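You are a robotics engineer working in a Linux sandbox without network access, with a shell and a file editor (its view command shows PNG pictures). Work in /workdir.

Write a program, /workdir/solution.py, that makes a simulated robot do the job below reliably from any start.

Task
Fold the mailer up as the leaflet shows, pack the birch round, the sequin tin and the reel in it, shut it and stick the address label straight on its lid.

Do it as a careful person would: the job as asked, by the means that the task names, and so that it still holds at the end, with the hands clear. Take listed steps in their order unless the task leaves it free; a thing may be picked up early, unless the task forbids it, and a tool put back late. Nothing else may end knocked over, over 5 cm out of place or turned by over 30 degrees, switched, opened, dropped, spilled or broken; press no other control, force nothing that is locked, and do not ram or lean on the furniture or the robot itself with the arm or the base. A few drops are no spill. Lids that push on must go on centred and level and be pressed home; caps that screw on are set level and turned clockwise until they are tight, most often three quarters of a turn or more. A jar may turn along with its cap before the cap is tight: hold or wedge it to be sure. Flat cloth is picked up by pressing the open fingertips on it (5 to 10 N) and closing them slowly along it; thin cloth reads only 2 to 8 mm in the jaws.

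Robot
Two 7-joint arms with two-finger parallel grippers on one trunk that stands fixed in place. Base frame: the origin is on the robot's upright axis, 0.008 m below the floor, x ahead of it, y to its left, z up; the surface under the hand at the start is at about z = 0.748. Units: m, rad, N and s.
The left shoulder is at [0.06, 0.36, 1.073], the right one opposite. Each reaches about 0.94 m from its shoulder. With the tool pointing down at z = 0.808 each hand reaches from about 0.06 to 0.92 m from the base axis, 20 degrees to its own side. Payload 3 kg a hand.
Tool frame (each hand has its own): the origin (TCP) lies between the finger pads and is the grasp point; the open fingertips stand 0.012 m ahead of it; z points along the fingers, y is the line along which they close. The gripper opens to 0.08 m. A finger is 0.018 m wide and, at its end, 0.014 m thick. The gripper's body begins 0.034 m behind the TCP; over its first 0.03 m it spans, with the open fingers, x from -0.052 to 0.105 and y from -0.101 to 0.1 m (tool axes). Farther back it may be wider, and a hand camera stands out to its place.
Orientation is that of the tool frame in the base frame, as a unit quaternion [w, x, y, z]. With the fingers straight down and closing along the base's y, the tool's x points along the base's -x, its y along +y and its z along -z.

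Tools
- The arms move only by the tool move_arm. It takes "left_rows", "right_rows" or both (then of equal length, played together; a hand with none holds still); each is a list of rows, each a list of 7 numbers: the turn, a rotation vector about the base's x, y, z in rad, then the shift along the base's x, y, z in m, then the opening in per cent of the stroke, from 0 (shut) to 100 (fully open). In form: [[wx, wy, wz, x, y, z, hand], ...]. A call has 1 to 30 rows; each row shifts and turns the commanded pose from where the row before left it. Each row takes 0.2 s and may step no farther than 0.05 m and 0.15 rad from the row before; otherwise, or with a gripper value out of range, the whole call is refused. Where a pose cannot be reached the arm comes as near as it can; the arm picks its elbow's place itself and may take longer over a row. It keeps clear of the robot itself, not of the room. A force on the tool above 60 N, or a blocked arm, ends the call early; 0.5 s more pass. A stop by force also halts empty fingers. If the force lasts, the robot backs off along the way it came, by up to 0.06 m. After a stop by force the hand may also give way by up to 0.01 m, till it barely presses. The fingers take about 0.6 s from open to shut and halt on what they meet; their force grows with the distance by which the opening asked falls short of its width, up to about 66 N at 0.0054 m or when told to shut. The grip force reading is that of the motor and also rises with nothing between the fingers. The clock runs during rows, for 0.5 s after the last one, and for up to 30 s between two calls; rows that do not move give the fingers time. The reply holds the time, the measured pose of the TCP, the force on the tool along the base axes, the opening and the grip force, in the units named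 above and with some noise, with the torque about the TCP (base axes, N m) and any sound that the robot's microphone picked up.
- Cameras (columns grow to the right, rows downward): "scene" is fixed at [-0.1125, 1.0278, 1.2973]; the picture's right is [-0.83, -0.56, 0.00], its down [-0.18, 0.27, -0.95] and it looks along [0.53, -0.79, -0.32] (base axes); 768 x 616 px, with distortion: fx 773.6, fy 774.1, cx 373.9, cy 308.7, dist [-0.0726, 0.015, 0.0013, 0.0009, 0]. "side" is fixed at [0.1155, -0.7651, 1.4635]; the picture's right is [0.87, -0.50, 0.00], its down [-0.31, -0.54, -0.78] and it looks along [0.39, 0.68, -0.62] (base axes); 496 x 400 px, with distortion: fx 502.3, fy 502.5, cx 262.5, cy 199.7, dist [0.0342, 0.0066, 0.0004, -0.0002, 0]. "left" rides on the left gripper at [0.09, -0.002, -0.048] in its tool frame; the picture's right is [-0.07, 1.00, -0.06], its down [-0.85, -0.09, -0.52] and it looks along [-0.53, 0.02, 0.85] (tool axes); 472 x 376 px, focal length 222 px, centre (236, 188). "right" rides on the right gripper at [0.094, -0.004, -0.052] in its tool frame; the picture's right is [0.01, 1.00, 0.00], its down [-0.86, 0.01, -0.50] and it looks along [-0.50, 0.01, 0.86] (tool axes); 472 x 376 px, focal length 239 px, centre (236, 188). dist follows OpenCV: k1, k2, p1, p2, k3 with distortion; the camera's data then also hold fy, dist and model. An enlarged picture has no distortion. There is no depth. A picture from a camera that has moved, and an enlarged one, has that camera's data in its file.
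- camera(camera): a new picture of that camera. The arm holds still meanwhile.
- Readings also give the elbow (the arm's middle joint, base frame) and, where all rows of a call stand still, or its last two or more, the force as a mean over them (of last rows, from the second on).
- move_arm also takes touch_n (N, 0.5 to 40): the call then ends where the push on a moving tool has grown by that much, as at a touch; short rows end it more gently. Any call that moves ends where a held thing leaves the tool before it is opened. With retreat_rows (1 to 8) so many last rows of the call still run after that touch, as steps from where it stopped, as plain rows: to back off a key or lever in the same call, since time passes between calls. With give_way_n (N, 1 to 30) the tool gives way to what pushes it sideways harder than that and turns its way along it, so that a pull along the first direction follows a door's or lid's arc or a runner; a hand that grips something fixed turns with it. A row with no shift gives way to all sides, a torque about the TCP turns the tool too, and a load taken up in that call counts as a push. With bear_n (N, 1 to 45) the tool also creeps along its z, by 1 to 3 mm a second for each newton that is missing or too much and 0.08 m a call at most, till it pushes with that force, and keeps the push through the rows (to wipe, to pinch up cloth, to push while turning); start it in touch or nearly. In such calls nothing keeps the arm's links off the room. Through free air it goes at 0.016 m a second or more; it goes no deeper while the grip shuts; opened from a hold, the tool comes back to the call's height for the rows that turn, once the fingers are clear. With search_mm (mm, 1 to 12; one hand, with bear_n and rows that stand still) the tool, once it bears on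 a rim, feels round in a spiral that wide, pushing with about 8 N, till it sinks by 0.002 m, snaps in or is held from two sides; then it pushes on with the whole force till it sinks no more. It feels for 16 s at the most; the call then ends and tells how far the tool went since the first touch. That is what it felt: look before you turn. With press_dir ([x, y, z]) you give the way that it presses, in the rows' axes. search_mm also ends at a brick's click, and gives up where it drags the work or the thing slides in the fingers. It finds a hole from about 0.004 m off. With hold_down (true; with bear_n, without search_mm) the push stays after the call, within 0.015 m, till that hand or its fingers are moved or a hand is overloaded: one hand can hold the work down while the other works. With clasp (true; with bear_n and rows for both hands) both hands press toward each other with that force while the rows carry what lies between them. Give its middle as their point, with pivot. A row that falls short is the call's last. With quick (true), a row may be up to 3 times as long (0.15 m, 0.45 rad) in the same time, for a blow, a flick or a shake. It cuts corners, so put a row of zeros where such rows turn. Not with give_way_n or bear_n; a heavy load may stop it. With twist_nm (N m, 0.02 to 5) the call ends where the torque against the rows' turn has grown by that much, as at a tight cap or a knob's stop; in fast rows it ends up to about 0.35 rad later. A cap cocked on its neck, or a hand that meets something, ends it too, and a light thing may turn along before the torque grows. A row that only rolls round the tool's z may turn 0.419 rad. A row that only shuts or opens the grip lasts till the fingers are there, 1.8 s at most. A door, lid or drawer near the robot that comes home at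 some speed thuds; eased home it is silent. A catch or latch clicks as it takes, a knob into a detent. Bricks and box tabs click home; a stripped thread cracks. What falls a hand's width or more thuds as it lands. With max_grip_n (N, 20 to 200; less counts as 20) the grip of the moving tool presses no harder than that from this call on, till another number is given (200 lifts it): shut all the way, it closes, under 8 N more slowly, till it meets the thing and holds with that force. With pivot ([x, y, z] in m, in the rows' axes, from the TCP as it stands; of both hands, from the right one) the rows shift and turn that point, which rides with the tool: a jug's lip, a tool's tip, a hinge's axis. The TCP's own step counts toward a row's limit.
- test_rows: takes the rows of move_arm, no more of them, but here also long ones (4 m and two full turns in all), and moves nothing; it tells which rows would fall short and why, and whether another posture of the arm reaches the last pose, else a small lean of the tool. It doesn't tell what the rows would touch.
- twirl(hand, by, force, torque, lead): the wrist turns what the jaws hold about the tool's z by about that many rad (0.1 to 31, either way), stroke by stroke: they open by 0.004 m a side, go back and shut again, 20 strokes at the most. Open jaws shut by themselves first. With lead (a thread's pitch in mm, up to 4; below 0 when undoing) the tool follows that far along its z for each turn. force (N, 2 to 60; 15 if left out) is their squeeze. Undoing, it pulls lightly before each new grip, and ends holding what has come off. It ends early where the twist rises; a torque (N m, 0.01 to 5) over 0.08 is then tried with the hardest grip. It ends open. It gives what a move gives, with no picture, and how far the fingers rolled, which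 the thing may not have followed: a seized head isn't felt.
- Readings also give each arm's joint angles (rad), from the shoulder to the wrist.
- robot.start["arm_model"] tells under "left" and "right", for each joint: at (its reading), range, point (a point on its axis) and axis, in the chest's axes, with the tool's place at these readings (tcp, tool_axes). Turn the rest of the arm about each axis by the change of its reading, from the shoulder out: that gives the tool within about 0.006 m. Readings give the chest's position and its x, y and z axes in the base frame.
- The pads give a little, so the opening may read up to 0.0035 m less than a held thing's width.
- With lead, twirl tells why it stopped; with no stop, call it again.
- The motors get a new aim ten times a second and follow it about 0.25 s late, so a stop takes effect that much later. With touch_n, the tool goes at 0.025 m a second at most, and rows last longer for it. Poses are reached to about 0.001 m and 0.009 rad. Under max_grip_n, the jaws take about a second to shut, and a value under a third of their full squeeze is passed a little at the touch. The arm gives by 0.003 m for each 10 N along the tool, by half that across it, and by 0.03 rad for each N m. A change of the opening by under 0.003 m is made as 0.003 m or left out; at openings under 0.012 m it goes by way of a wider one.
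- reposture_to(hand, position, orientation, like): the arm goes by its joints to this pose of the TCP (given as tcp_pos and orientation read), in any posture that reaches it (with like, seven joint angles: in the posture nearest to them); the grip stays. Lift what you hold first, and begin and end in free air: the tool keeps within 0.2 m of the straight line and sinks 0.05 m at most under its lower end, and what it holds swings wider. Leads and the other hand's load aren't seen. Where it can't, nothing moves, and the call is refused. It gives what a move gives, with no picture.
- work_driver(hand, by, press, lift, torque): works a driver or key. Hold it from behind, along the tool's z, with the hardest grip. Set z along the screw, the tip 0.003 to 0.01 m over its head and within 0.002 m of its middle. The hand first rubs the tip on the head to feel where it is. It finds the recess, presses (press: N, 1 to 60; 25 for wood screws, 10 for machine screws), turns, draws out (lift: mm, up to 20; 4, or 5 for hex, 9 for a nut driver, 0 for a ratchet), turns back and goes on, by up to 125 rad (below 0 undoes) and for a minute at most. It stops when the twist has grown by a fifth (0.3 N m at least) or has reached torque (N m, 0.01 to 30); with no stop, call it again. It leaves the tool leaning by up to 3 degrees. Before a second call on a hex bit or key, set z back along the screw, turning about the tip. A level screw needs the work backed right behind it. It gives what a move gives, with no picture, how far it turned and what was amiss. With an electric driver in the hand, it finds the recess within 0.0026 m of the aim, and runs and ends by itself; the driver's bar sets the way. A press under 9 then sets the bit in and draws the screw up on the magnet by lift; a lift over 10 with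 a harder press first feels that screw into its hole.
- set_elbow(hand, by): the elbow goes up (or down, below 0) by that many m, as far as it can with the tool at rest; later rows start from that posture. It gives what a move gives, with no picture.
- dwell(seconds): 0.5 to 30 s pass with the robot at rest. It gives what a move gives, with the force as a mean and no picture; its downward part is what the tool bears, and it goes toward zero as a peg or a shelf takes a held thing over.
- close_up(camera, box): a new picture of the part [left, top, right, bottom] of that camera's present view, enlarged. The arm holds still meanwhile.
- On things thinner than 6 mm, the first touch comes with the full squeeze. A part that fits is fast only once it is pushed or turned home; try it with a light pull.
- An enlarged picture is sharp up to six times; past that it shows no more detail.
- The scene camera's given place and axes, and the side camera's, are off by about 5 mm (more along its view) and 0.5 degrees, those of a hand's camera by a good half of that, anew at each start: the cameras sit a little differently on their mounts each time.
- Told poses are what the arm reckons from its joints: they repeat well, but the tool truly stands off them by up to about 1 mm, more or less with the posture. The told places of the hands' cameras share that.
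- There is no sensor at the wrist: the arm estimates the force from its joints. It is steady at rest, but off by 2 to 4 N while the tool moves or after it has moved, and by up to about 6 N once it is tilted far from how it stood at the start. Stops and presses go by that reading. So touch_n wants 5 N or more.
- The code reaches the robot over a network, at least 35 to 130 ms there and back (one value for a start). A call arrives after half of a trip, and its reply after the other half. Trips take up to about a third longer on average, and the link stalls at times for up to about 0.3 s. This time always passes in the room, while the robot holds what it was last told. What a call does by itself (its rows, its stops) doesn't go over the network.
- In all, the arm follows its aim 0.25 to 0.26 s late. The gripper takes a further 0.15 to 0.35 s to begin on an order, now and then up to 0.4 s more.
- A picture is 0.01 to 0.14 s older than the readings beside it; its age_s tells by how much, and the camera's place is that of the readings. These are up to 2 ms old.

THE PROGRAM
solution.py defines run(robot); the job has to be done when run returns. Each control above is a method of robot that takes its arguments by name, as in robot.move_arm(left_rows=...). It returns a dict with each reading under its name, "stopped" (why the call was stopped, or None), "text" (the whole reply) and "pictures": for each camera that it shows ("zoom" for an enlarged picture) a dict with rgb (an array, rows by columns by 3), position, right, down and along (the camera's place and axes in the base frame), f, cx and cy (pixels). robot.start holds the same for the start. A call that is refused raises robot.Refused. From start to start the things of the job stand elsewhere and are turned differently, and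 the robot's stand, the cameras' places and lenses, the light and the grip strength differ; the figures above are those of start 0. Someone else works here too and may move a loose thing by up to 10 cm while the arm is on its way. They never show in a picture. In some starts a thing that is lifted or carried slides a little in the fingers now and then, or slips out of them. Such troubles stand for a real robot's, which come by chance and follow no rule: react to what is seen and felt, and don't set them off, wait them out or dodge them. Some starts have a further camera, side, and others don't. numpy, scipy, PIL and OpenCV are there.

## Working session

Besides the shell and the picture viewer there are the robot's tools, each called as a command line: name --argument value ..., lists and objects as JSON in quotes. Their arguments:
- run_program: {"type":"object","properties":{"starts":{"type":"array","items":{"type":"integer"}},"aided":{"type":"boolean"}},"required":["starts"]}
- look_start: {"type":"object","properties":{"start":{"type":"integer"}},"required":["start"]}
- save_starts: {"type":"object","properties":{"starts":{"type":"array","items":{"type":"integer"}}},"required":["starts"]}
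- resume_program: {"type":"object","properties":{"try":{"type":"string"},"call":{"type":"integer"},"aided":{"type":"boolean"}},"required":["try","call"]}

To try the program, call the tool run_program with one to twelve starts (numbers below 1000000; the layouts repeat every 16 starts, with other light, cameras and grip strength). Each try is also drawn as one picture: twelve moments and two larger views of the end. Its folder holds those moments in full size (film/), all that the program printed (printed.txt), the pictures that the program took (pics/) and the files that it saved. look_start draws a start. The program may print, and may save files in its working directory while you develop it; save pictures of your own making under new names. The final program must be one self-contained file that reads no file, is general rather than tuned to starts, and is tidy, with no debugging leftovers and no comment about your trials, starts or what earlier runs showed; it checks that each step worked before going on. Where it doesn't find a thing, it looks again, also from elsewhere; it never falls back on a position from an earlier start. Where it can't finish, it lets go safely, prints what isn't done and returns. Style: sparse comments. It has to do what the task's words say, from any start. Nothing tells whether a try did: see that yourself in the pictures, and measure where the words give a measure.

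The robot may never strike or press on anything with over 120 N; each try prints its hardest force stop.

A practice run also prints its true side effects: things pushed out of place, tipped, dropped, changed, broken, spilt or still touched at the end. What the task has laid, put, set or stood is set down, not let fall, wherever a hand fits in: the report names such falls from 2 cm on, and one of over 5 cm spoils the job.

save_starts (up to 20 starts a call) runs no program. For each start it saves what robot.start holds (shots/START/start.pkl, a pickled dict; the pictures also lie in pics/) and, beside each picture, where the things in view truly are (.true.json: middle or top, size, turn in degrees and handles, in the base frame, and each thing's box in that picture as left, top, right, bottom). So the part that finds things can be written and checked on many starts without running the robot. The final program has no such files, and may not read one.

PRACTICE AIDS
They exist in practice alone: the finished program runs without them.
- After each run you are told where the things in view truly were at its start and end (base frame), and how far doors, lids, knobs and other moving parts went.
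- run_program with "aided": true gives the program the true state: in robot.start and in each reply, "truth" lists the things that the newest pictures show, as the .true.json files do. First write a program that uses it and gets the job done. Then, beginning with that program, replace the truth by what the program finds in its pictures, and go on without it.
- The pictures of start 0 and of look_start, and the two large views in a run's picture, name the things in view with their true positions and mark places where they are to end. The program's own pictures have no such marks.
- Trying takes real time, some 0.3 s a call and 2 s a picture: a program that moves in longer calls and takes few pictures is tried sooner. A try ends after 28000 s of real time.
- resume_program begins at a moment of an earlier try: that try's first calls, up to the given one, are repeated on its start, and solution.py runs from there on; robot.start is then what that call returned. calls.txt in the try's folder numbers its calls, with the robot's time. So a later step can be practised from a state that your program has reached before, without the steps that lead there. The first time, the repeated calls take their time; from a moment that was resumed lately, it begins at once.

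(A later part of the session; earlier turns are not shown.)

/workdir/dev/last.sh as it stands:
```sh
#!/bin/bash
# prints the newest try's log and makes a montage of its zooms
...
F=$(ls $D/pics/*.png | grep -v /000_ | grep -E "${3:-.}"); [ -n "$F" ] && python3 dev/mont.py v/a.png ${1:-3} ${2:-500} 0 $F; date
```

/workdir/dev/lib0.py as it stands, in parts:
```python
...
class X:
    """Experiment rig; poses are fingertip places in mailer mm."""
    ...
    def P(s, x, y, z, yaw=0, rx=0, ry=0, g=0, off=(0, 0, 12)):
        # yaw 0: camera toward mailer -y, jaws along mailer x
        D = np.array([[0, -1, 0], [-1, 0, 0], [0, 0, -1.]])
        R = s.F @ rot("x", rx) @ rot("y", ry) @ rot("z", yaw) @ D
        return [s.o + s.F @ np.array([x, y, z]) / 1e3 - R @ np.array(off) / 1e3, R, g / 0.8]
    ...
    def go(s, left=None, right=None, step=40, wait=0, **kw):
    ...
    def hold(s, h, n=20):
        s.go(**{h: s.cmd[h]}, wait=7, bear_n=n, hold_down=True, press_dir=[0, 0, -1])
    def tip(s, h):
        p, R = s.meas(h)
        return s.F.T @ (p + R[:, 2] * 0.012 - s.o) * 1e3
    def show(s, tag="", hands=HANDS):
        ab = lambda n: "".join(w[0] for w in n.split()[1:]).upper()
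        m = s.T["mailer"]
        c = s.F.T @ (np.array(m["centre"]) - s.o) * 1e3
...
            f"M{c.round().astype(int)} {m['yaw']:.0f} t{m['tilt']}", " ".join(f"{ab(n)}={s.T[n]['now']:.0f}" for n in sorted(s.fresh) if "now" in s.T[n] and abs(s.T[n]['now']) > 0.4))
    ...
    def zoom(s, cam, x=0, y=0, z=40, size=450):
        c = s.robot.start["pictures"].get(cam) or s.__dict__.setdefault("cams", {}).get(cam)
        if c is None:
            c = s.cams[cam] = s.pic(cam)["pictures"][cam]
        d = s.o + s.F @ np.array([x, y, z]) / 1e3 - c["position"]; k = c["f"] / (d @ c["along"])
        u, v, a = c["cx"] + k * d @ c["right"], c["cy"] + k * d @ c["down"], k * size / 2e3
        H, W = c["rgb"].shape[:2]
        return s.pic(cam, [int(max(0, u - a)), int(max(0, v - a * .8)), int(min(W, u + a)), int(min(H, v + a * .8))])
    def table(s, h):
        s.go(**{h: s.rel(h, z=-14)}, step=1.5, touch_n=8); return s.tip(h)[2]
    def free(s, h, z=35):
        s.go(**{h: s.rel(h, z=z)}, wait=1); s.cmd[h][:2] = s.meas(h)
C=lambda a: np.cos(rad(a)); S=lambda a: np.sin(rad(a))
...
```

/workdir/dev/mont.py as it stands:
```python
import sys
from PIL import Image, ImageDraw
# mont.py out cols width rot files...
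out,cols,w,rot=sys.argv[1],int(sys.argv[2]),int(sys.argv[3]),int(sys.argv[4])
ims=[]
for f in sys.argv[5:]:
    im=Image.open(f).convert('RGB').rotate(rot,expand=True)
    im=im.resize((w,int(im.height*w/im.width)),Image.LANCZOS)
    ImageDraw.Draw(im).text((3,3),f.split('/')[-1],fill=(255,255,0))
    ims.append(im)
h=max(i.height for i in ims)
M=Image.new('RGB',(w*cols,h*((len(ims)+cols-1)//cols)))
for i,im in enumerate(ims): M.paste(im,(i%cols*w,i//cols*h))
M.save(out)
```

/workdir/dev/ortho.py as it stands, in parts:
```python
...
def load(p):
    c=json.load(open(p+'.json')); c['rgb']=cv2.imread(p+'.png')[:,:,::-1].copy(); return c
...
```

resume_program --try "012_start10" --call 20 --aided true

```text
start 10: the program crashed; ended at 62 s after 10 calls; force stops 0; side effects: post box lid is still touched; post box left dust is still touched; picture: runs/013_start10/film.png
truly, at the start (base frame, m): mailer middle [0.479, -0.068, 0.743], turned -87.0 degrees; birch round middle [0.449, 0.339, 0.758], turned 166.0 degrees; mailer inside top [0.483, -0.068, 0.745], turned -87.0 degrees; sequin tin middle [0.525, 0.308, 0.758], turned 34.0 degrees; reel middle [0.572, 0.235, 0.759], turned 80.0 degrees; address label middle [0.481, -0.391, 0.817], turned -106.0 degrees; mailer right outer wall middle [0.486, -0.201, 0.743], turned to 0.0 degrees (shut 90.0, open 0.0); mailer right wall top middle [0.489, -0.238, 0.743], turned to 0.0 degrees (shut 90.0, open 0.0); mailer right inner wall middle [0.491, -0.276, 0.743], turned to 0.0 degrees (shut 90.0, open 0.0); mailer right back ear middle [0.58, -0.185, 0.743], turned to 0.0 degrees (shut 90.0, open 0.0); label feeder middle [0.506, -0.399, 0.779], turned -106.0 degrees; mailer right front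 ear middle [0.391, -0.196, 0.743], turned to -0.0 degrees (shut 90.0, open 0.0); mailer back wall middle [0.575, -0.062, 0.743], turned to -0.0 degrees (shut 90.0, open 0.0); mailer right lid wing middle [0.676, -0.169, 0.743], turned to 0.0 degrees (shut 90.0, open 0.0); goods board middle [0.512, 0.303, 0.746], turned -132.0 degrees; mailer front wall middle [0.383, -0.073, 0.743], turned to 0.0 degrees (shut 90.0, open 0.0)
truly, at the end (base frame, m): mailer middle [0.479, -0.067, 0.743], turned -87.0 degrees; birch round middle [0.449, 0.339, 0.758], turned 166.0 degrees; mailer inside top [0.483, -0.067, 0.745], turned -87.0 degrees; sequin tin middle [0.525, 0.308, 0.758], turned 34.0 degrees; reel middle [0.572, 0.235, 0.759], turned 80.0 degrees; address label middle [0.481, -0.391, 0.817], turned -106.0 degrees; mailer left lid wing middle [0.664, 0.055, 0.743], turned to 0.1 degrees (shut 90.0, open 0.0); mailer tuck flap middle [0.76, -0.053, 0.743], turned to 0.1 degrees (shut 90.0, open 0.0); mailer lid middle [0.67, -0.058, 0.743], turned to 0.0 degrees (shut 90.0, open 0.0); mailer left back ear middle [0.568, 0.06, 0.743], turned to 0.1 degrees (shut 90.0, open 0.0); mailer right lid wing middle [0.676, -0.17, 0.743], turned to -0.0 degrees (shut 90.0, open 0.0); mailer back wall middle [0.576, -0.062, 0.743], turned to -0.0 degrees (shut 90.0, open 0.0); leaflet middle [0.948, -0.104, 0.874], turned -85.0 degrees; mailer left outer wall middle [0.473, 0.066, 0.743], turned to 0.0 degrees (shut 90.0, open 0.0); mailer right back ear middle [0.58, -0.185, 0.743], turned to 0.0 degrees (shut 90.0, open 0.0); mailer left wall top middle [0.471, 0.103, 0.743], turned to -0.0 degrees (shut 90.0, open 0.0)
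truly, parts that move: mailer right outer wall turns from 90 (shut) to 0 (open) degrees: 0 at the start, 0 to 0 on the way, -0 at the end; mailer right wall top turns from 90 (shut) to 0 (open) degrees: 0 at the start, 0 to 0.1 on the way, 0.1 at the end; mailer right inner wall turns from 90 (shut) to 0 (open) degrees: 0 at the start, 0 to 0 on the way, -0 at the end; mailer right back ear turns from 90 (shut) to 0 (open) degrees: 0 at the start, 0 to 0 on the way, 0 at the end; mailer right front ear turns from 90 (shut) to 0 (open) degrees: -0 at the start, -49.8 to -0 on the way, -24.6 at the end; mailer back wall turns from 90 (shut) to 0 (open) degrees: -0 at the start, -0 to -0 on the way, -0 at the end; mailer right lid wing turns from 90 (shut) to 0 (open) degrees: 0 at the start, 0 to 0 on the way, -0 at the end; mailer front wall turns from 90 (shut) to 0 (open) degrees: 0 at the start, 0 to 152.6 on the way, 88.1 at the end
Traceback (most recent call last):
  File "solution.py", line 113, in run
    x.go(right=[Q(y0+8,40),Q(y0+8,3)],step=12); x.show('rel',R); assert x.T['mailer tuck flap']['now']>5
                                                                        ^^^^^^^^^^^^^^^^^^^^^^^^^^^^^^^^
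AssertionError
```

```bash
cd /workdir; dev/last.sh 1 600
```

```text
runs/013_start10
4 table l[-80.8 195.5   3.1] F[ -7.6 -13.1  29.4] w60.0 r[ 46.  291.4   2.5] F[-0.4  1.   1.6] w60.0 M[0 0 1] -87 t0 
6 edge r[ 45.2 282.9   3.2] F[-0.8  2.3 -0.7] w60.0 M[0 0 1] -87 t0 
7 flick r[ 45.1 282.2   3.5] F[-3.   9.8 -2. ] w60.8 M[0 0 1] -87 t0 TF=1
8 flick r[ 45.2 275.7  23.5] F[-0.7 -0.6 -0.6] w60.0 M[ 0 -1  1] -87 t0 
9 flick r[ 45.  257.4  49.8] F[-1.1  0.1 -1.3] w60.0 M[ 0 -1  1] -87 t0 
10 rel r[ 45.3 287.5   4.8] F[ 0.2  0.5 -1.5] w60.0 M[ 0 -1  1] -87 t0 
30 62.2 s move_arm
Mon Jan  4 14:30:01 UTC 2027ls: cannot access 'runs/013_start10/pics/*.png': No such file or directory
```

View /workdir/v/a.png

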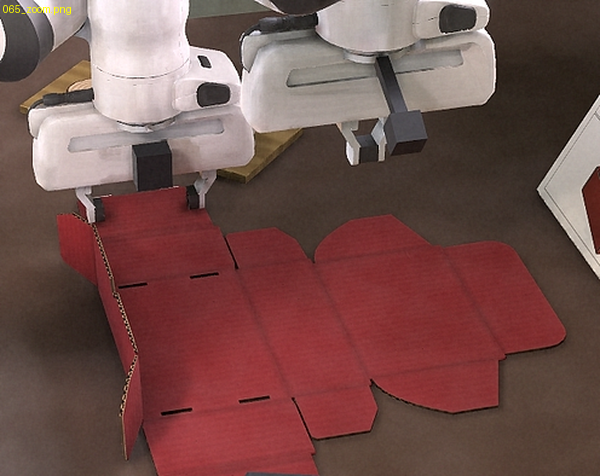

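```bash
cd /workdir; ls; ls dev; cat dev/lib0.py; cat dev/mk.sh; cat dev/last.sh; sed -n '/^def run/,$p' solution.py
```

```text
dev
pics
runs
shots
solution.py
start0
v
kin.py
last.sh
lib0.py
mk.sh
mont.py
ortho.py
summ.py
import json
import numpy as np
from scipy.spatial.transform import Rotation as Rot

HANDS = ("left", "right")
rad = np.radians
LOG = open("log.txt", "w")
def log(*a):
    print(*a, file=LOG, flush=True)
np.set_printoptions(precision=1, suppress=True, linewidth=200)

def rot(axis, deg):
    return Rot.from_rotvec(rad(deg) * np.eye(3)["xyz".index(axis)]).as_matrix()

class X:
    """Experiment rig; poses are fingertip places in mailer mm."""
    def __init__(s, robot, o=None, yaw=None):
        s.robot = Count(robot); s.r = robot.start; s.T = {}; s.cmd = {}; s.note(s.r)
        for h in HANDS:
            s.cmd[h] = [*s.meas(h), s.r[h + "_gripper_width"] / 0.0008]
        m = s.T.get("mailer")
        s.o = np.array(o if o is not None else [*m["centre"][:2], m["foot_top_z"][0]])
        s.F = rot("z", m["yaw"] if yaw is None else yaw)
    def note(s, r):
        s.fresh = set()
        for t in r.get("truth") or []:
            s.T[t["name"]] = t; s.fresh.add(t["name"])
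    def meas(s, h):
        w, x, y, z = s.r[h + "_orientation"]
        return np.array(s.r[h + "_tcp_pos"]), Rot.from_quat([x, y, z, w]).as_matrix()
    def P(s, x, y, z, yaw=0, rx=0, ry=0, g=0, off=(0, 0, 12)):
        # yaw 0: camera toward mailer -y, jaws along mailer x
        D = np.array([[0, -1, 0], [-1, 0, 0], [0, 0, -1.]])
        R = s.F @ rot("x", rx) @ rot("y", ry) @ rot("z", yaw) @ D
        return [s.o + s.F @ np.array([x, y, z]) / 1e3 - R @ np.array(off) / 1e3, R, g / 0.8]
    def rows(s, h, wps, step):
        out = []; p, R, g = s.cmd[h]
        for q, Q, k in wps:
            w = Rot.from_matrix(Q @ R.T).as_rotvec(); d = q - p
            n = max(1, int(np.ceil(max(np.linalg.norm(d) / (step / 1e3), np.linalg.norm(w) / 0.14) - 1e-6)))
            out += [[*(w / n), *(d / n), float(np.clip(k, 0, 100))]] * n
            p, R, g = q, Q, k
        return out
    def go(s, left=None, right=None, step=40, wait=0, **kw):
        W = {h: (w if isinstance(w[0], list) else [w]) for h, w in zip(HANDS, (left, right)) if w is not None}
        rows = {h: s.rows(h, w, step) for h, w in W.items()}
        n = max(map(len, rows.values())) + wait
        for h in rows:
            rows[h] += [[0] * 6 + [rows[h][-1][6]]] * (n - len(rows[h]))
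        for i in range(0, n, 30):
            s.r = s.robot.move_arm(**{h + "_rows": [list(map(float, r)) for r in rows[h][i:i + 30]] for h in rows}, **kw)
            s.note(s.r)
            extra = [l for l in s.r["text"].split("\n") if not l.startswith(("time", "left_", "right_", "chest", "stopped in", "stops so far")) and "joints allow" not in l]
            if extra: log("   >>", str(extra)[:200])
            if s.r["stopped"] and "as much as was asked" not in s.r["stopped"]: log("   STOP", s.r["stopped"][:150])
            if s.r["stopped"] or "bear_n" in kw or "give_way_n" in kw or extra:
                for h in rows: s.cmd[h] = [*s.meas(h), rows[h][-1][6]]
                if s.r["stopped"] or extra: return s.r["stopped"] or extra
        if "bear_n" not in kw and "give_way_n" not in kw:
            for h in W:
                s.cmd[h] = list(W[h][-1])
                e = np.linalg.norm(s.meas(h)[0] - s.cmd[h][0]); a = Rot.from_matrix(s.meas(h)[1] @ s.cmd[h][1].T).magnitude()
                if e > 0.02 or a > 0.06:
                    log("   SHORT", h, e, a, s.r[h + "_joint angles"]); s.cmd[h][:2] = s.meas(h)
    def reframe(s):
        m = s.T["mailer"]; s.o[:2] = m["centre"][:2]; s.F = rot("z", m["yaw"])
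    def dw(s, t):
        s.r = s.robot.dwell(seconds=t); s.note(s.r)
    def rel(s, h, x=0, y=0, z=0, g=None):
        p, R, k = s.cmd[h]
        return [p + s.F @ np.array([x, y, z]) / 1e3, R, k if g is None else g / 0.8]
    def press(s, h, mm=6, far=15):
        s.go(**{h: s.rel(h, z=-far)}, step=2, touch_n=6)
        if mm: s.go(**{h: s.rel(h, z=-mm)}, step=3)
    def hold(s, h, n=20):
        s.go(**{h: s.cmd[h]}, wait=7, bear_n=n, hold_down=True, press_dir=[0, 0, -1])
    def tip(s, h):
        p, R = s.meas(h)
        return s.F.T @ (p + R[:, 2] * 0.012 - s.o) * 1e3
    def show(s, tag="", hands=HANDS):
        ab = lambda n: "".join(w[0] for w in n.split()[1:]).upper()
        m = s.T["mailer"]
        c = s.F.T @ (np.array(m["centre"]) - s.o) * 1e3
        log(s.robot.n, tag, *[f"{h[0]}{s.tip(h)} F{s.F.T @ s.r[h + '_wrist_force']} w{s.r[h + '_gripper_width'] * 1e3:.1f}" for h in hands],
            f"M{c.round().astype(int)} {m['yaw']:.0f} t{m['tilt']}", " ".join(f"{ab(n)}={s.T[n]['now']:.0f}" for n in sorted(s.fresh) if "now" in s.T[n] and abs(s.T[n]['now']) > 0.4))
    def pic(s, cam, box=None):
        r = s.robot.camera(camera=cam) if box is None else s.robot.close_up(camera=cam, box=box)
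        s.note(r); return r
    def zoom(s, cam, x=0, y=0, z=40, size=450):
        c = s.robot.start["pictures"].get(cam) or s.__dict__.setdefault("cams", {}).get(cam)
        if c is None:
            c = s.cams[cam] = s.pic(cam)["pictures"][cam]
        d = s.o + s.F @ np.array([x, y, z]) / 1e3 - c["position"]; k = c["f"] / (d @ c["along"])
        u, v, a = c["cx"] + k * d @ c["right"], c["cy"] + k * d @ c["down"], k * size / 2e3
        H, W = c["rgb"].shape[:2]
        return s.pic(cam, [int(max(0, u - a)), int(max(0, v - a * .8)), int(min(W, u + a)), int(min(H, v + a * .8))])
    def table(s, h):
        s.go(**{h: s.rel(h, z=-14)}, step=1.5, touch_n=8); return s.tip(h)[2]
    def free(s, h, z=35):
        s.go(**{h: s.rel(h, z=z)}, wait=1); s.cmd[h][:2] = s.meas(h)
C=lambda a: np.cos(rad(a)); S=lambda a: np.sin(rad(a))
class Count:
    def __init__(s, r): s.r = r; s.n = 0; s.start = r.start
    def __getattr__(s, k):
        s.n += 1; return getattr(s.r, k)
#!/bin/bash
cd /workdir; cat dev/lib0.py - > solution.py
#!/bin/bash
# prints the newest try's log and makes a montage of its zooms
cd /workdir; D=$(ls -d runs/* | sort -V | tail -1); echo $D; cat $D/log.txt; tail -1 $D/calls.txt
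F=$(ls $D/pics/*.png | grep -v /000_ | grep -E "${3:-.}"); [ -n "$F" ] && python3 dev/mont.py v/a.png ${1:-3} ${2:-500} 0 $F; date
def run(robot):
    x=X(robot); P=x.P; R=['right']; L=['left']
    x.go(left=[P(-205,-50,160,-90,g=60),P(-205,190,120,-90,g=60),P(-80,195,60,-90,g=60),P(-80,195,8,-90,g=60)]); x.hold('left',30)
    Q=lambda y,z,g=60,rx=-4: P(45,y,z,90,rx=rx,g=g,off=(0,-g/2,12))
    x.go(right=Q(320,8)); z=x.table('right')-2.1; x.show('table')
    x.go(right=Q(319,z+.5)); x.go(right=Q(305,z+.5),step=1,touch_n=5); x.show('edge',R); y0=x.tip('right')[1]+30-3
    for aa in ((0,),(3,6,10,15,20),(25,30,35,40,50)): x.go(right=[Q(y0-62*(1-C(a)),z+.5+62*S(a)) for a in aa],step=7); x.show('flick',R)
    x.go(right=[Q(y0+8,40),Q(y0+8,3)],step=12); x.show('rel',R); assert x.T['mailer tuck flap']['now']>5
    log(x.T['mailer tuck flap'])
    x.go(right=[Q(y0+2-62*(1-C(a))+a/30,z+62*S(a)-8) for a in range(10,100,10)],step=12); x.show('90',R)
    x.go(right=[Q(y0-57,35,rx=0)]+[Q(y0-57,35,g,0) for g in (50,40,30,20,10)],step=12,wait=2); x.show('in',R)
    x.go(right=P(45,y0-58.5,35,90),wait=5,max_grip_n=40); x.show('pinch',R); Y=y0-58.5-189
    x.free('left'); x.go(left=[P(-205,100,120,-90,g=80),P(-205,0,120,-90,g=80),P(-205,0,8,-90,g=80)]); x.hold('left',30)
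    def ch(b,l,lean=0):
        return P(45,Y+69*C(b)+120*C(b+l),1.5+69*S(b)+120*S(b+l),90,rx=lean,off=(0,0,12+33.5))
    for c in ((8,12),(25,25),(45,30),(70,35),(90,35,20),(70,20,0),(45,0,0),(35,0,0),(45,-20,0),(60,-35,0),(80,-50,0),(100,-60,0),(120,-70),(140,-80)):
        x.go(right=ch(*c),step=8); x.show(str(c),R)
        if np.linalg.norm(x.r['right_wrist_force'])>15: break
    x.zoom('side',0,100,80,500)
```

```bash
cd /workdir; cat dev/ortho.py; cat dev/kin.py; cat dev/mont.py; ls tries 2>/dev/null; ls shots/10/pics; python3 -c "
import json
d=json.load(open('shots/10/pics/000_scene.true.json'))
print(json.dumps(d)[:3000])"
```

```text
import json,numpy as np,cv2
def load(p):
    c=json.load(open(p+'.json')); c['rgb']=cv2.imread(p+'.png')[:,:,::-1].copy(); return c
def proj(c,P):
    d=P-np.array(c['position']); z=d@np.array(c['along']); x=d@np.array(c['right'])/z; y=d@np.array(c['down'])/z
    if 'dist' in c:
        k1,k2,p1,p2,k3=c['dist']; r=x*x+y*y; k=1+k1*r+k2*r*r+k3*r**3
        x,y=x*k+2*p1*x*y+p2*(r+2*x*x),y*k+p1*(r+2*y*y)+2*p2*x*y
    return np.stack([c['cx']+c['f']*x,c['cy']+c.get('fy',c['f'])*y],-1)
def ortho(c,o,ex,ey,xr,yr,res):
    X,Y=np.meshgrid(np.arange(xr[0],xr[1],res),np.arange(yr[1],yr[0],-res))
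    P=np.array(o)+X[...,None]*np.array(ex)+Y[...,None]*np.array(ey)
    uv=proj(c,P).astype(np.float32)-0.5
    im=cv2.remap(c['rgb'],uv[...,0],uv[...,1],cv2.INTER_CUBIC)
    h,w=c['rgb'].shape[:2]
    return im,(uv[...,0]>1)&(uv[...,0]<w-2)&(uv[...,1]>1)&(uv[...,1]<h-2)
import pickle,numpy as np
from scipy.spatial.transform import Rotation as Rot
_d=pickle.load(open('/workdir/shots/0/start.pkl','rb')); AM=_d['arm_model']; CH=np.array([0,0,1.073])
def rot(axis, deg): return Rot.from_rotvec(np.radians(deg) * np.eye(3)["xyz".index(axis)]).as_matrix()
def rv(a,t):
    K=np.array([[0,-a[2],a[1]],[a[2],0,-a[0]],[-a[1],a[0],0]]); return np.eye(3)+np.sin(t)*K+(1-np.cos(t))*K@K
def fk(h,q):
    m=AM[h]; R=np.eye(3); t=np.zeros(3); A=[];Pn=[]
    for a,p,q0,qi in zip(m['axis'],m['point'],m['at'],q):
        a=np.array(a)/np.linalg.norm(a);p=np.array(p); A.append(R@a);Pn.append(R@p+t)
        r=rv(a,qi-q0); t=t+R@(p-r@p); R=R@r
    p=R@m['tcp']+t; A=np.array(A)
    J=np.vstack([np.cross(A,p-np.array(Pn)).T,A.T])
    return p+CH,R@np.array(m['tool_axes']).T,J,np.array(Pn)+CH
def ik(h,p,R,q,it=60):
    lo,hi=np.array(AM[h]['range']).T; q=np.array(q,float)
    for i in range(it):
        a,B,J,_=fk(h,q); e=np.r_[p-a,0.2*Rot.from_matrix(R@B.T).as_rotvec()]; J=J*np.r_[1,1,1,.2,.2,.2][:,None]
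        if np.linalg.norm(e)<2e-4: break
        free=np.ones(7)
        for k in range(3):
            Jf=J*free; d=Jf.T@np.linalg.solve(Jf@Jf.T+1e-4*np.eye(6),e)
            bad=((q+d<lo)|(q+d>hi))&(free>0)
            if not bad.any(): break
            free[bad]=0
        q=np.clip(q+d*min(1,0.2/(np.abs(d).max()+1e-9)),lo,hi)
    return q,np.linalg.norm(e)
import sys
from PIL import Image, ImageDraw
# mont.py out cols width rot files...
out,cols,w,rot=sys.argv[1],int(sys.argv[2]),int(sys.argv[3]),int(sys.argv[4])
ims=[]
for f in sys.argv[5:]:
    im=Image.open(f).convert('RGB').rotate(rot,expand=True)
    im=im.resize((w,int(im.height*w/im.width)),Image.LANCZOS)
    ImageDraw.Draw(im).text((3,3),f.split('/')[-1],fill=(255,255,0))
    ims.append(im)
h=max(i.height for i in ims)
M=Image.new('RGB',(w*cols,h*((len(ims)+cols-1)//cols)))
for i,im in enumerate(ims): M.paste(im,(i%cols*w,i//cols*h))
M.save(out)
000_left.json
000_left.png
000_left.true.json
000_right.json
000_right.png
000_right.true.json
000_scene.json
000_scene.png
000_scene.true.json
000_side.json
000_side.png
000_side.true.json
{"time_s": 0.0, "things": [{"name": "mailer", "centre": [0.479, -0.068, 0.743], "size": [0.196, 0.123, 0.003], "yaw": -87.0, "tilt": 0, "foot_top_z": [0.742, 0.745], "box": [356, 337, 517, 401]}, {"name": "birch round", "centre": [0.449, 0.339, 0.758], "size": [0.053, 0.053, 0.015], "yaw": 166.0, "tilt": 0, "foot_top_z": [0.751, 0.766], "box": [181, 464, 250, 511]}, {"name": "mailer inside", "top": [0.483, -0.068, 0.745], "size": [0.152, 0.096], "yaw": -87.0}, {"name": "sequin tin", "centre": [0.525, 0.308, 0.758], "size": [0.047, 0.047, 0.016], "yaw": 34.0, "tilt": 0, "foot_top_z": [0.751, 0.766], "box": [156, 431, 210, 469]}, {"name": "reel", "centre": [0.572, 0.235, 0.759], "size":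 [0.044, 0.044, 0.016], "yaw": 80.0, "tilt": 0, "foot_top_z": [0.751, 0.767], "box": [184, 397, 230, 428]}, {"name": "address label", "centre": [0.481, -0.391, 0.817], "size": [0.076, 0.114, 0.0], "yaw": -106.0, "tilt": 0, "foot_top_z": [0.816, 0.818], "box": [504, 257, 592, 276]}, {"name": "mailer right outer wall", "centre": [0.486, -0.201, 0.743], "moves": "turns", "axis": [-1.0, -0.06, 0.0], "pivot": [0.484, -0.166, 0.743], "now": 0.0, "shut_open": [90.0, 0.0], "box": [434, 326, 537, 354]}, {"name": "mailer right wall top", "centre": [0.489, -0.238, 0.743], "moves": "turns", "axis": [-1.0, -0.06, 0.0], "pivot": [0.488, -0.235, 0.743], "now": 0.0, "shut_open": [90.0, 0.0], "box": [459, 325, 535, 340]}, {"name": "mailer right inner wall", "centre": [0.491, -0.276, 0.743], "handles": [[0.492, -0.302, 0.743]], "moves": "turns", "axis": [-1.0, -0.06, 0.0], "pivot": [0.489, -0.242, 0.743], "now": 0.0, "shut_open": [90.0, 0.0], "box": [461, 315, 550, 340]}, {"name": "mailer right back ear", "centre": [0.58, -0.185, 0.743], "handles": [[0.578, -0.207, 0.743]], "moves": "turns", "axis": [-1.0, -0.06, 0.0], "pivot": [0.581, -0.157, 0.743], "now": 0.0, "shut_open": [90.0, 0.0], "box": [392, 323, 448, 338]}, {"name": "label feeder", "centre": [0.506, -0.399, 0.779], "size": [0.12, 0.118, 0.075], "yaw": -106.0, "tilt": 0, "foot_top_z": [0.742, 0.817], "box": [481, 254, 584, 321]}, {"name": "mailer right front ear", "centre": [0.391, -0.196, 0.743], "handles": [[0.396, -0.217, 0.743]], "moves": "turns", "axis": [-1.0, -0.06, 0.0], "pivot": [0.388, -0.168, 0.743], "now": -0.0, "shut_open": [90.0, 0.0], "box": [518, 343, 571, 363]}, {"name": "mailer back wall", "centre": [0.575, -0.062, 0.743], "moves": "turns", "axis": [0.06, -1.0, 0.0], "pivot": [0.54, -0.064, 0.743], "now": -0.0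, "shut_open": [90.0, 0.0], "box": [310, 331, 432, 378]}, {"name": "mailer right lid wing", "centre": [0.676, -0.169, 0.743], "handles": [[0.69, -0.195, 0.743]], "moves": "turns", "axis": [-1.0, -0.06, 0.0], "pivot": [0.672, -0.144, 0.743], "now": 0.0, "shut_open": [90.0, 0.0], "box": [325, 313, 390, 331]}, {"name": "goods board", "centre": [0.512, 0.303, 0.746], "size": [0.111, 0.266, 0.009], "yaw": -132.0, "tilt": 0, "foot_top_z": [0.742, 0.751], "box": [118, 400, 272, 555]}, {"name": "mailer front w
```

```bash
cd /workdir; ls runs; ls runs/013*; ls runs/013*/film; cat runs/013*/log.txt; cat runs/012*/log.txt; cat runs/012*/calls.txt | cut -c1-200; ls v
```

```text
002_start4
003_start4
004_start15
005_start15
006_start15
007_start15
008_start10
009_start10
010_start10
011_start10
012_start10
013_start10
calls.txt
film
film.png
log.txt
printed.txt
solution.py
00_0s.png
01_6s.png
02_11s.png
03_17s.png
04_22s.png
05_28s.png
06_34s.png
07_41s.png
08_47s.png
09_53s.png
10_58s.png
11_62s.png
4 table l[-80.8 195.5   3.1] F[ -7.6 -13.1  29.4] w60.0 r[ 46.  291.4   2.5] F[-0.4  1.   1.6] w60.0 M[0 0 1] -87 t0 
6 edge r[ 45.2 282.9   3.2] F[-0.8  2.3 -0.7] w60.0 M[0 0 1] -87 t0 
7 flick r[ 45.1 282.2   3.5] F[-3.   9.8 -2. ] w60.8 M[0 0 1] -87 t0 TF=1
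8 flick r[ 45.2 275.7  23.5] F[-0.7 -0.6 -0.6] w60.0 M[ 0 -1  1] -87 t0 
9 flick r[ 45.  257.4  49.8] F[-1.1  0.1 -1.3] w60.0 M[ 0 -1  1] -87 t0 
10 rel r[ 45.3 287.5   4.8] F[ 0.2  0.5 -1.5] w60.0 M[ 0 -1  1] -87 t0 
table l[ -69.7 -150.6    0.2] F[ 0.9 -1.8  4.9] w0.0 r[86.  33.2  2.7] F[  5.  -10.   30.8] w80.0 M[0 0 1] -87 t0 
edge l[ -70.6 -144.4    0.8] F[ 1.   0.3 -0.1] w0.0 M[0 0 1] -87 t0 
flick l[ -70.6 -143.8    0.8] F[ 1.6 -6.9  0.8] w0.0 M[0 0 1] -87 t0 
flick l[ -70.7 -143.7    3.4] F[ 2.  -6.5 -0.2] w0.0 M[0 0 1] -87 t0 FW=2
flick l[ -70.6 -142.5   10.8] F[-1.2 -6.  -1.1] w0.0 M[0 0 1] -87 t0 FW=8
flick l[ -70.8 -139.7   23. ] F[-1.2 -7.  -0.6] w0.0 M[0 0 1] -87 t0 FW=19
flick l[ -71.1 -134.8   34.4] F[-1.3 -7.   0.7] w0.0 M[0 0 1] -87 t0 FW=29
flick l[ -71.2 -128.1   44.2] F[-1.5 -7.3  2.1] w0.0 M[0 0 1] -87 t0 FW=39
rel l[ -70.1 -141.4    3.1] F[ 1.2 -3.1  0.5] w0.0 M[0 0 1] -87 t0 FW=14
60 l[ -70.5 -107.7   52. ] F[ 0.7 -3.3 -0.7] w0.0 M[0 0 1] -87 t0 FW=62
140 l[-70.  -30.   39.8] F[ -1.4 -10.2   6.5] w0.0 M[0 0 1] -87 t0 FW=140 LFE=-8 RFE=-8
153 l[-70.1 -23.7  31.5] F[ -2.2 -14.3  12.1] w0.0 M[0 0 1] -87 t0 FW=149 LFE=-34 RFE=-34
off l[ -70.9 -109.2  104. ] F[ 1.2 -0.7 -0.1] w0.0 M[-1  1  1] -87 t0 FW=88 LFE=-25 RFE=-25
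table l[-205.7    2.1    2.8] F[-5.5 -6.6 29.7] w80.0 r[ 30.1 290.2   2.6] F[-0.4  0.   1.3] w60.0 M[1 0 1] -87 t0 LFE=-25
edge r[ 31.1 282.5   3. ] F[-0.4  4.2  1.3] w60.0 M[1 0 1] -87 t0 LFE=-25
flick r[ 31.  282.1   3. ] F[ 0.3  9.5 -0.1] w60.8 M[1 0 1] -87 t0 LFE=-25
flick r[ 30.9 282.1   6.9] F[0.1 8.1 0. ] w60.8 M[1 0 1] -87 t0 LFE=-25 L=1
flick r[ 31.3 281.3  14.4] F[-0.6  9.1 -0.1] w60.8 M[ 1 -1  1] -87 t0 LFE=-25 L=2
flick r[ 31.6 279.9  25.8] F[ 1.7 12.3 -0.5] w61.2 M[ 1 -1  1] -87 t0 LFE=-25 L=4 TF=2
flick r[ 32.6 276.5  37.2] F[ 1.6 14.6  0.6] w61.6 M[ 1 -2  1] -87 t0 LFE=-25 L=6 TF=6
flick r[ 29.8 257.3  50.7] F[-0.7  0.6 -1.6] w60.0 M[ 1 -2  1] -87 t0 LFE=-25
rel r[ 29.3 284.7   5.2] F[-1.  -0.3 -0.9] w60.0 M[ 1 -2  1] -87 t0 LFE=-25
90 r[ 29.8 220.6  56.8] F[ 0.2  0.1 -1.9] w60.0 M[ 1 -2  1] -87 t0 LFE=-25
in r[ 30.1 244.4  34.4] F[-1.3 -1.3 -1.7] w9.6 M[ 1 -2  1] -87 t0 LFE=-25
pinch r[ 29.5 248.   34.8] F[-1.2 -0.  -2.1] w0.0 M[ 1 -2  1] -87 t0 LFE=-25
(8, 12) r[ 30.2 240.4  85. ] F[-0.6  0.3 -2.5] w0.0 M[ 1 -2  1] -87 t0 LFE=-25
(25, 25) r[ 30.  198.6 155.8] F[-0.3 -0.5 -1.9] w0.0 M[ 1 -2  1] -87 t0 LFE=-25
(45, 30) r[ 29.9 138.2 199.3] F[-0.5  0.9 -2.5] w0.0 M[ 1 -2  1] -87 t0 FW=88 LFE=-25
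(70, 35) r[ 30.6  51.7 215.2] F[-0.2  1.7 -1.7] w0.0 M[ 1 -2  1] -87 t0 FW=88 LFE=-25
(90, 35, 20) r[ 30.5 -21.7 199.2] F[ 0.1  2.6 -0.8] w0.0 M[ 1 -2  1] -87 t0 FW=88 LFE=-25 RFE=-25
(70, 20, 0) r[ 30.2  81.5 217.7] F[ 0.2 -0.7 -2.9] w0.0 M[ 1 -2  1] -87 t0 FW=88 LFE=-25
(45, 0, 0) r[ 29.5 192.8 167.1] F[-2.  -0.8 -1.8] w0.0 M[ 1 -2  1] -87 t0 LFE=-25
(35, 0, 0) r[ 29.1 214.  141.9] F[-2.1 -0.3 -1.3] w0.0 M[ 1 -2  1] -87 t0 LFE=-25
(45, -20, 0) r[ 29.2 216.6 132.7] F[-1.4  0.3 -1.6] w0.0 M[ 1 -2  1] -87 t0 LFE=-25
(60, -35, 0) r[ 29.3 202.4 143.6] F[ 0.4  2.3 -3. ] w0.0 M[ 1 -2  1] -87 t0 LFE=-25
(80, -50, 0) r[ 29.5 174.2 160.9] F[-0.  -0.5 -1.4] w0.0 M[ 1 -2  1] -87 t0 LFE=-25
(100, -60, 0) r[ 29.2 138.4 178.5] F[ 0.7 -0.  -2.3] w0.0 M[ 1 -2  1] -87 t0 LFE=-25
1 5.8 s move_arm
2 8.0 s move_arm
3 9.0 s move_arm
4 10.9 s move_arm
5 11.7 s move_arm
6 14.1 s move_arm
7 15.0 s move_arm
8 15.8 s move_arm
9 16.8 s move_arm
10 17.8 s move_arm
11 18.9 s move_arm
12 19.9 s move_arm
13 21.9 s move_arm
14 24.7 s move_arm
15 27.5 s move_arm
16 28.9 s move_arm
17 33.5 s dwell
18 36.3 s move_arm
19 37.3 s move_arm
20 41.0 s move_arm
21 43.4 s move_arm
22 45.6 s move_arm
23 47.0 s move_arm
24 49.4 s move_arm
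25 50.2 s move_arm
26 52.5 s move_arm
27 53.4 s move_arm
28 54.2 s move_arm
29 55.2 s move_arm
30 56.2 s move_arm
31 57.2 s move_arm
32 58.8 s move_arm
33 60.8 s move_arm
34 63.3 s move_arm
35 65.7 s move_arm
36 67.5 s move_arm
37 69.5 s move_arm
38 72.4 s move_arm
39 75.0 s move_arm
40 78.8 s move_arm
41 82.1 s move_arm
42 85.6 s move_arm
43 89.4 s move_arm
44 91.0 s move_arm
45 92.0 s move_arm
46 93.3 s move_arm
47 94.9 s move_arm
48 96.5 s move_arm
49 96.7 s close_up
a.png
all_left.png
all_right.png
all_scene.png
all_side.png
```

View /workdir/start0/pics/000_scene.png

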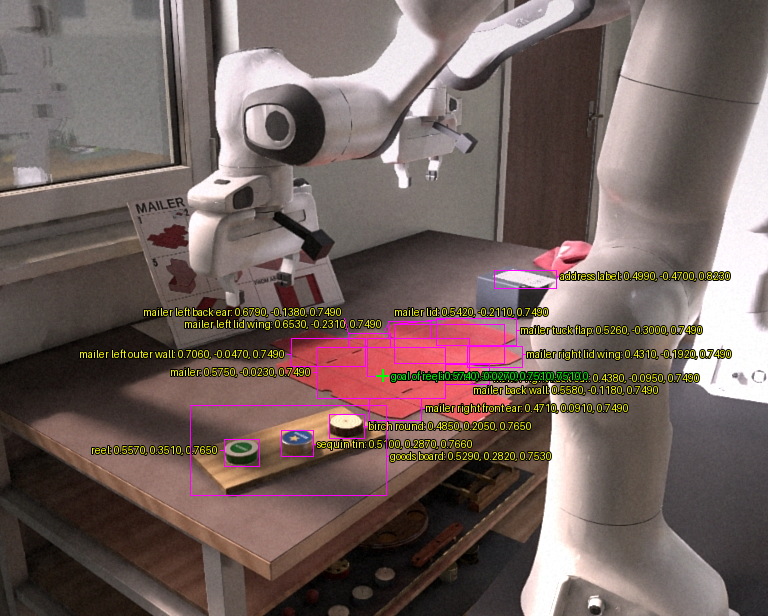

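```bash
cd /workdir; ls runs/002*/pics runs/003*/pics pics | grep -v json | head -50; python3 -c "
import json,glob
T={}
for f in glob.glob('shots/*/pics/*.true.json'):
    if '/10/' not in f: continue
    for t in json.load(open(f))['things']: T[t['name']]=t
for n,t in T.items(): print(n, t.get('shut_open'), t.get('handles'), t.get('size'))
"
```

```text
pics:

runs/002_start4/pics:
000_left.png
000_right.png
000_scene.png
000_side.png
001_zoom.png
002_zoom.png
003_zoom.png
005_right.png
006_zoom.png

runs/003_start4/pics:
000_left.png
000_right.png
000_scene.png
000_side.png
002_right.png
003_zoom.png
004_zoom.png
005_zoom.png
006_zoom.png
009_right.png
010_zoom.png
011_zoom.png
012_zoom.png
013_zoom.png
014_zoom.png
015_zoom.png
mailer None None [0.196, 0.123, 0.003]
birch round None None [0.053, 0.053, 0.015]
mailer inside None None [0.152, 0.096]
sequin tin None None [0.047, 0.047, 0.016]
reel None None [0.044, 0.044, 0.016]
address label None None [0.076, 0.114, 0.0]
mailer right outer wall [90.0, 0.0] None None
mailer right wall top [90.0, 0.0] None None
mailer right inner wall [90.0, 0.0] [[0.492, -0.302, 0.743]] None
mailer right back ear [90.0, 0.0] [[0.578, -0.207, 0.743]] None
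label feeder None None [0.12, 0.118, 0.075]
mailer right front ear [90.0, 0.0] [[0.396, -0.217, 0.743]] None
mailer back wall [90.0, 0.0] None None
mailer right lid wing [90.0, 0.0] [[0.69, -0.195, 0.743]] None
goods board None None [0.111, 0.266, 0.009]
mailer front wall [90.0, 0.0] None None
```

```bash
cd /workdir; python3 dev/mont.py v/a.png 3 500 0 runs/002*/pics/00[1236]_zoom.png runs/002*/pics/005_right.png runs/003*/pics/002_right.png
```

```text
(no output)
```

View /workdir/v/a.png

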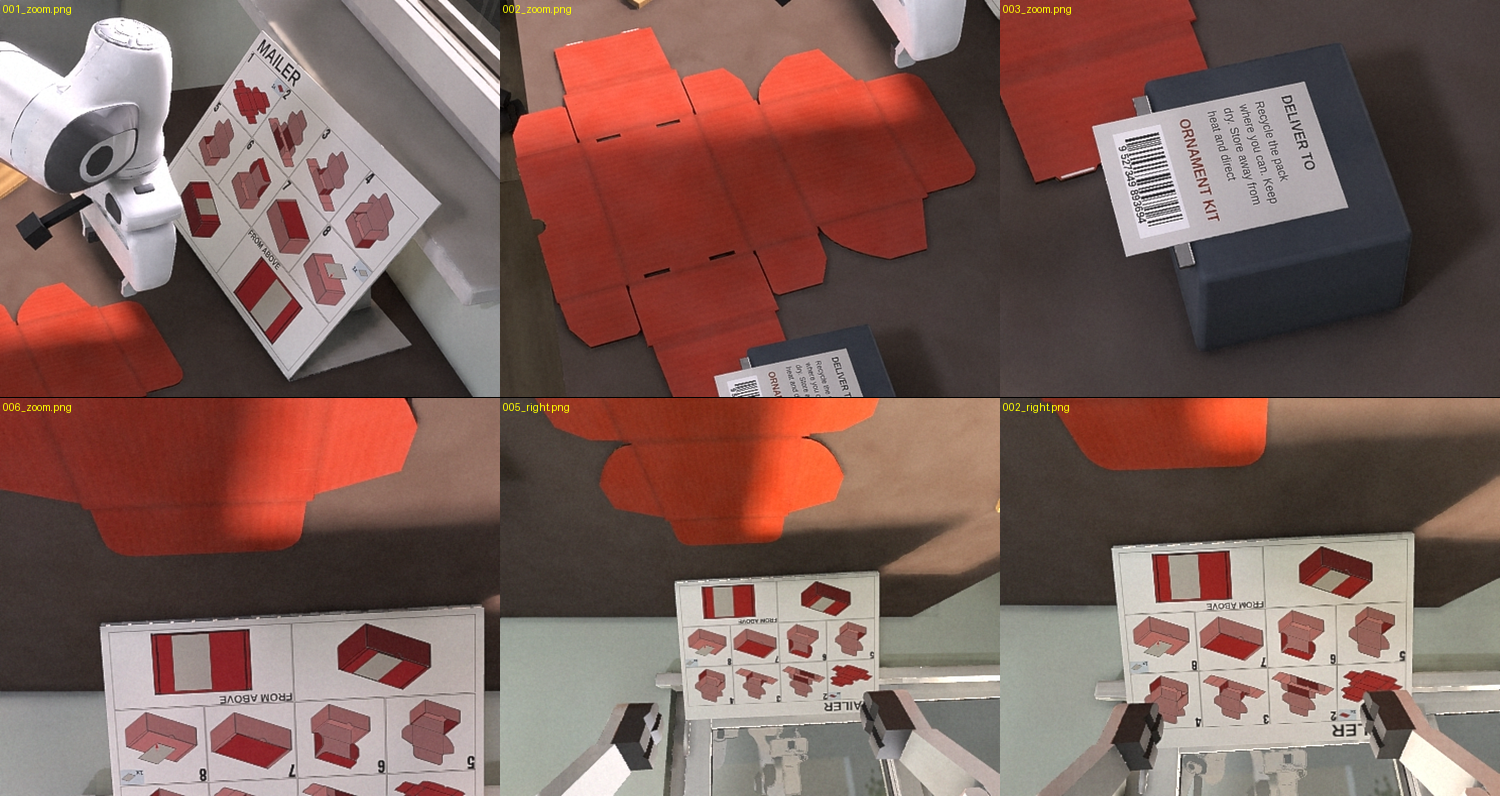

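```bash
cd /workdir; dev/mk.sh <<'EOF'
def run(robot):
    x=X(robot); P=x.P; R=['right']; L=['left']
    x.go(left=[P(-205,-50,160,-90,g=60),P(-205,190,120,-90,g=60),P(-80,195,60,-90,g=60),P(-80,195,8,-90,g=60)]); x.hold('left',35)
    Q=lambda y,z,g=0: P(45,y,z,90,g=g,off=(0,13,12))
    x.go(right=Q(320,8)); z=x.table('right'); x.show('table')
    x.go(right=Q(319,z+.6)); x.go(right=Q(305,z+.6),step=1,touch_n=5); x.show('edge',R); y0=x.tip('right')[1]-13-3
    x.go(right=[Q(y0-62*(1-C(a)),z+.6+62*S(a)) for a in (0,3,6,10,15,20,25,30,35,40,45)],step=7); x.show('flick',R)
    x.go(right=[Q(y0+8,40),Q(y0+8,3)],step=12); x.show('rel',R); assert x.T['mailer tuck flap']['now']>5
    x.go(right=[Q(y0+2-62*(1-C(a))+a/30,z+62*S(a)-8) for a in range(10,100,10)],step=12); x.show('90',R)
    x.go(right=[Q(y0-30,60),Q(y0,80),P(45,y0-45,80,90,g=80),P(45,y0-45,35,90,g=80)],step=12); x.show('straddle',R)
    x.go(right=[P(45,y0-58.5+g*13.5/80,35,90,g=g) for g in (60,40,30,20,10)],step=12,wait=2); x.show('in',R)
    x.go(right=P(45,y0-58.5,35,90),wait=5,max_grip_n=40); x.show('pinch',R); Y=y0-58.5-189
    x.free('left'); x.go(left=[P(-205,100,120,-90,g=80),P(-205,0,120,-90,g=80),P(-205,0,8,-90,g=80)]); x.hold('left',30)
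    def ch(b,l,lean=0):
        return P(45,Y+69*C(b)+120*C(b+l),1.5+69*S(b)+120*S(b+l),90,rx=lean,off=(0,0,12+33.5))
    for c in ((8,12),(25,25),(45,30),(70,35),(90,35,20),(70,20,0),(45,0,0),(35,0,0),(45,-20,0),(60,-35,0),(80,-50,0),(100,-60,0),(120,-70),(140,-80)):
        x.go(right=ch(*c),step=8); x.show(str(c),R)
        if np.linalg.norm(x.r['right_wrist_force'])>20: break
    x.zoom('side',0,100,80,500)
EOF
```

```text
(no output)
```

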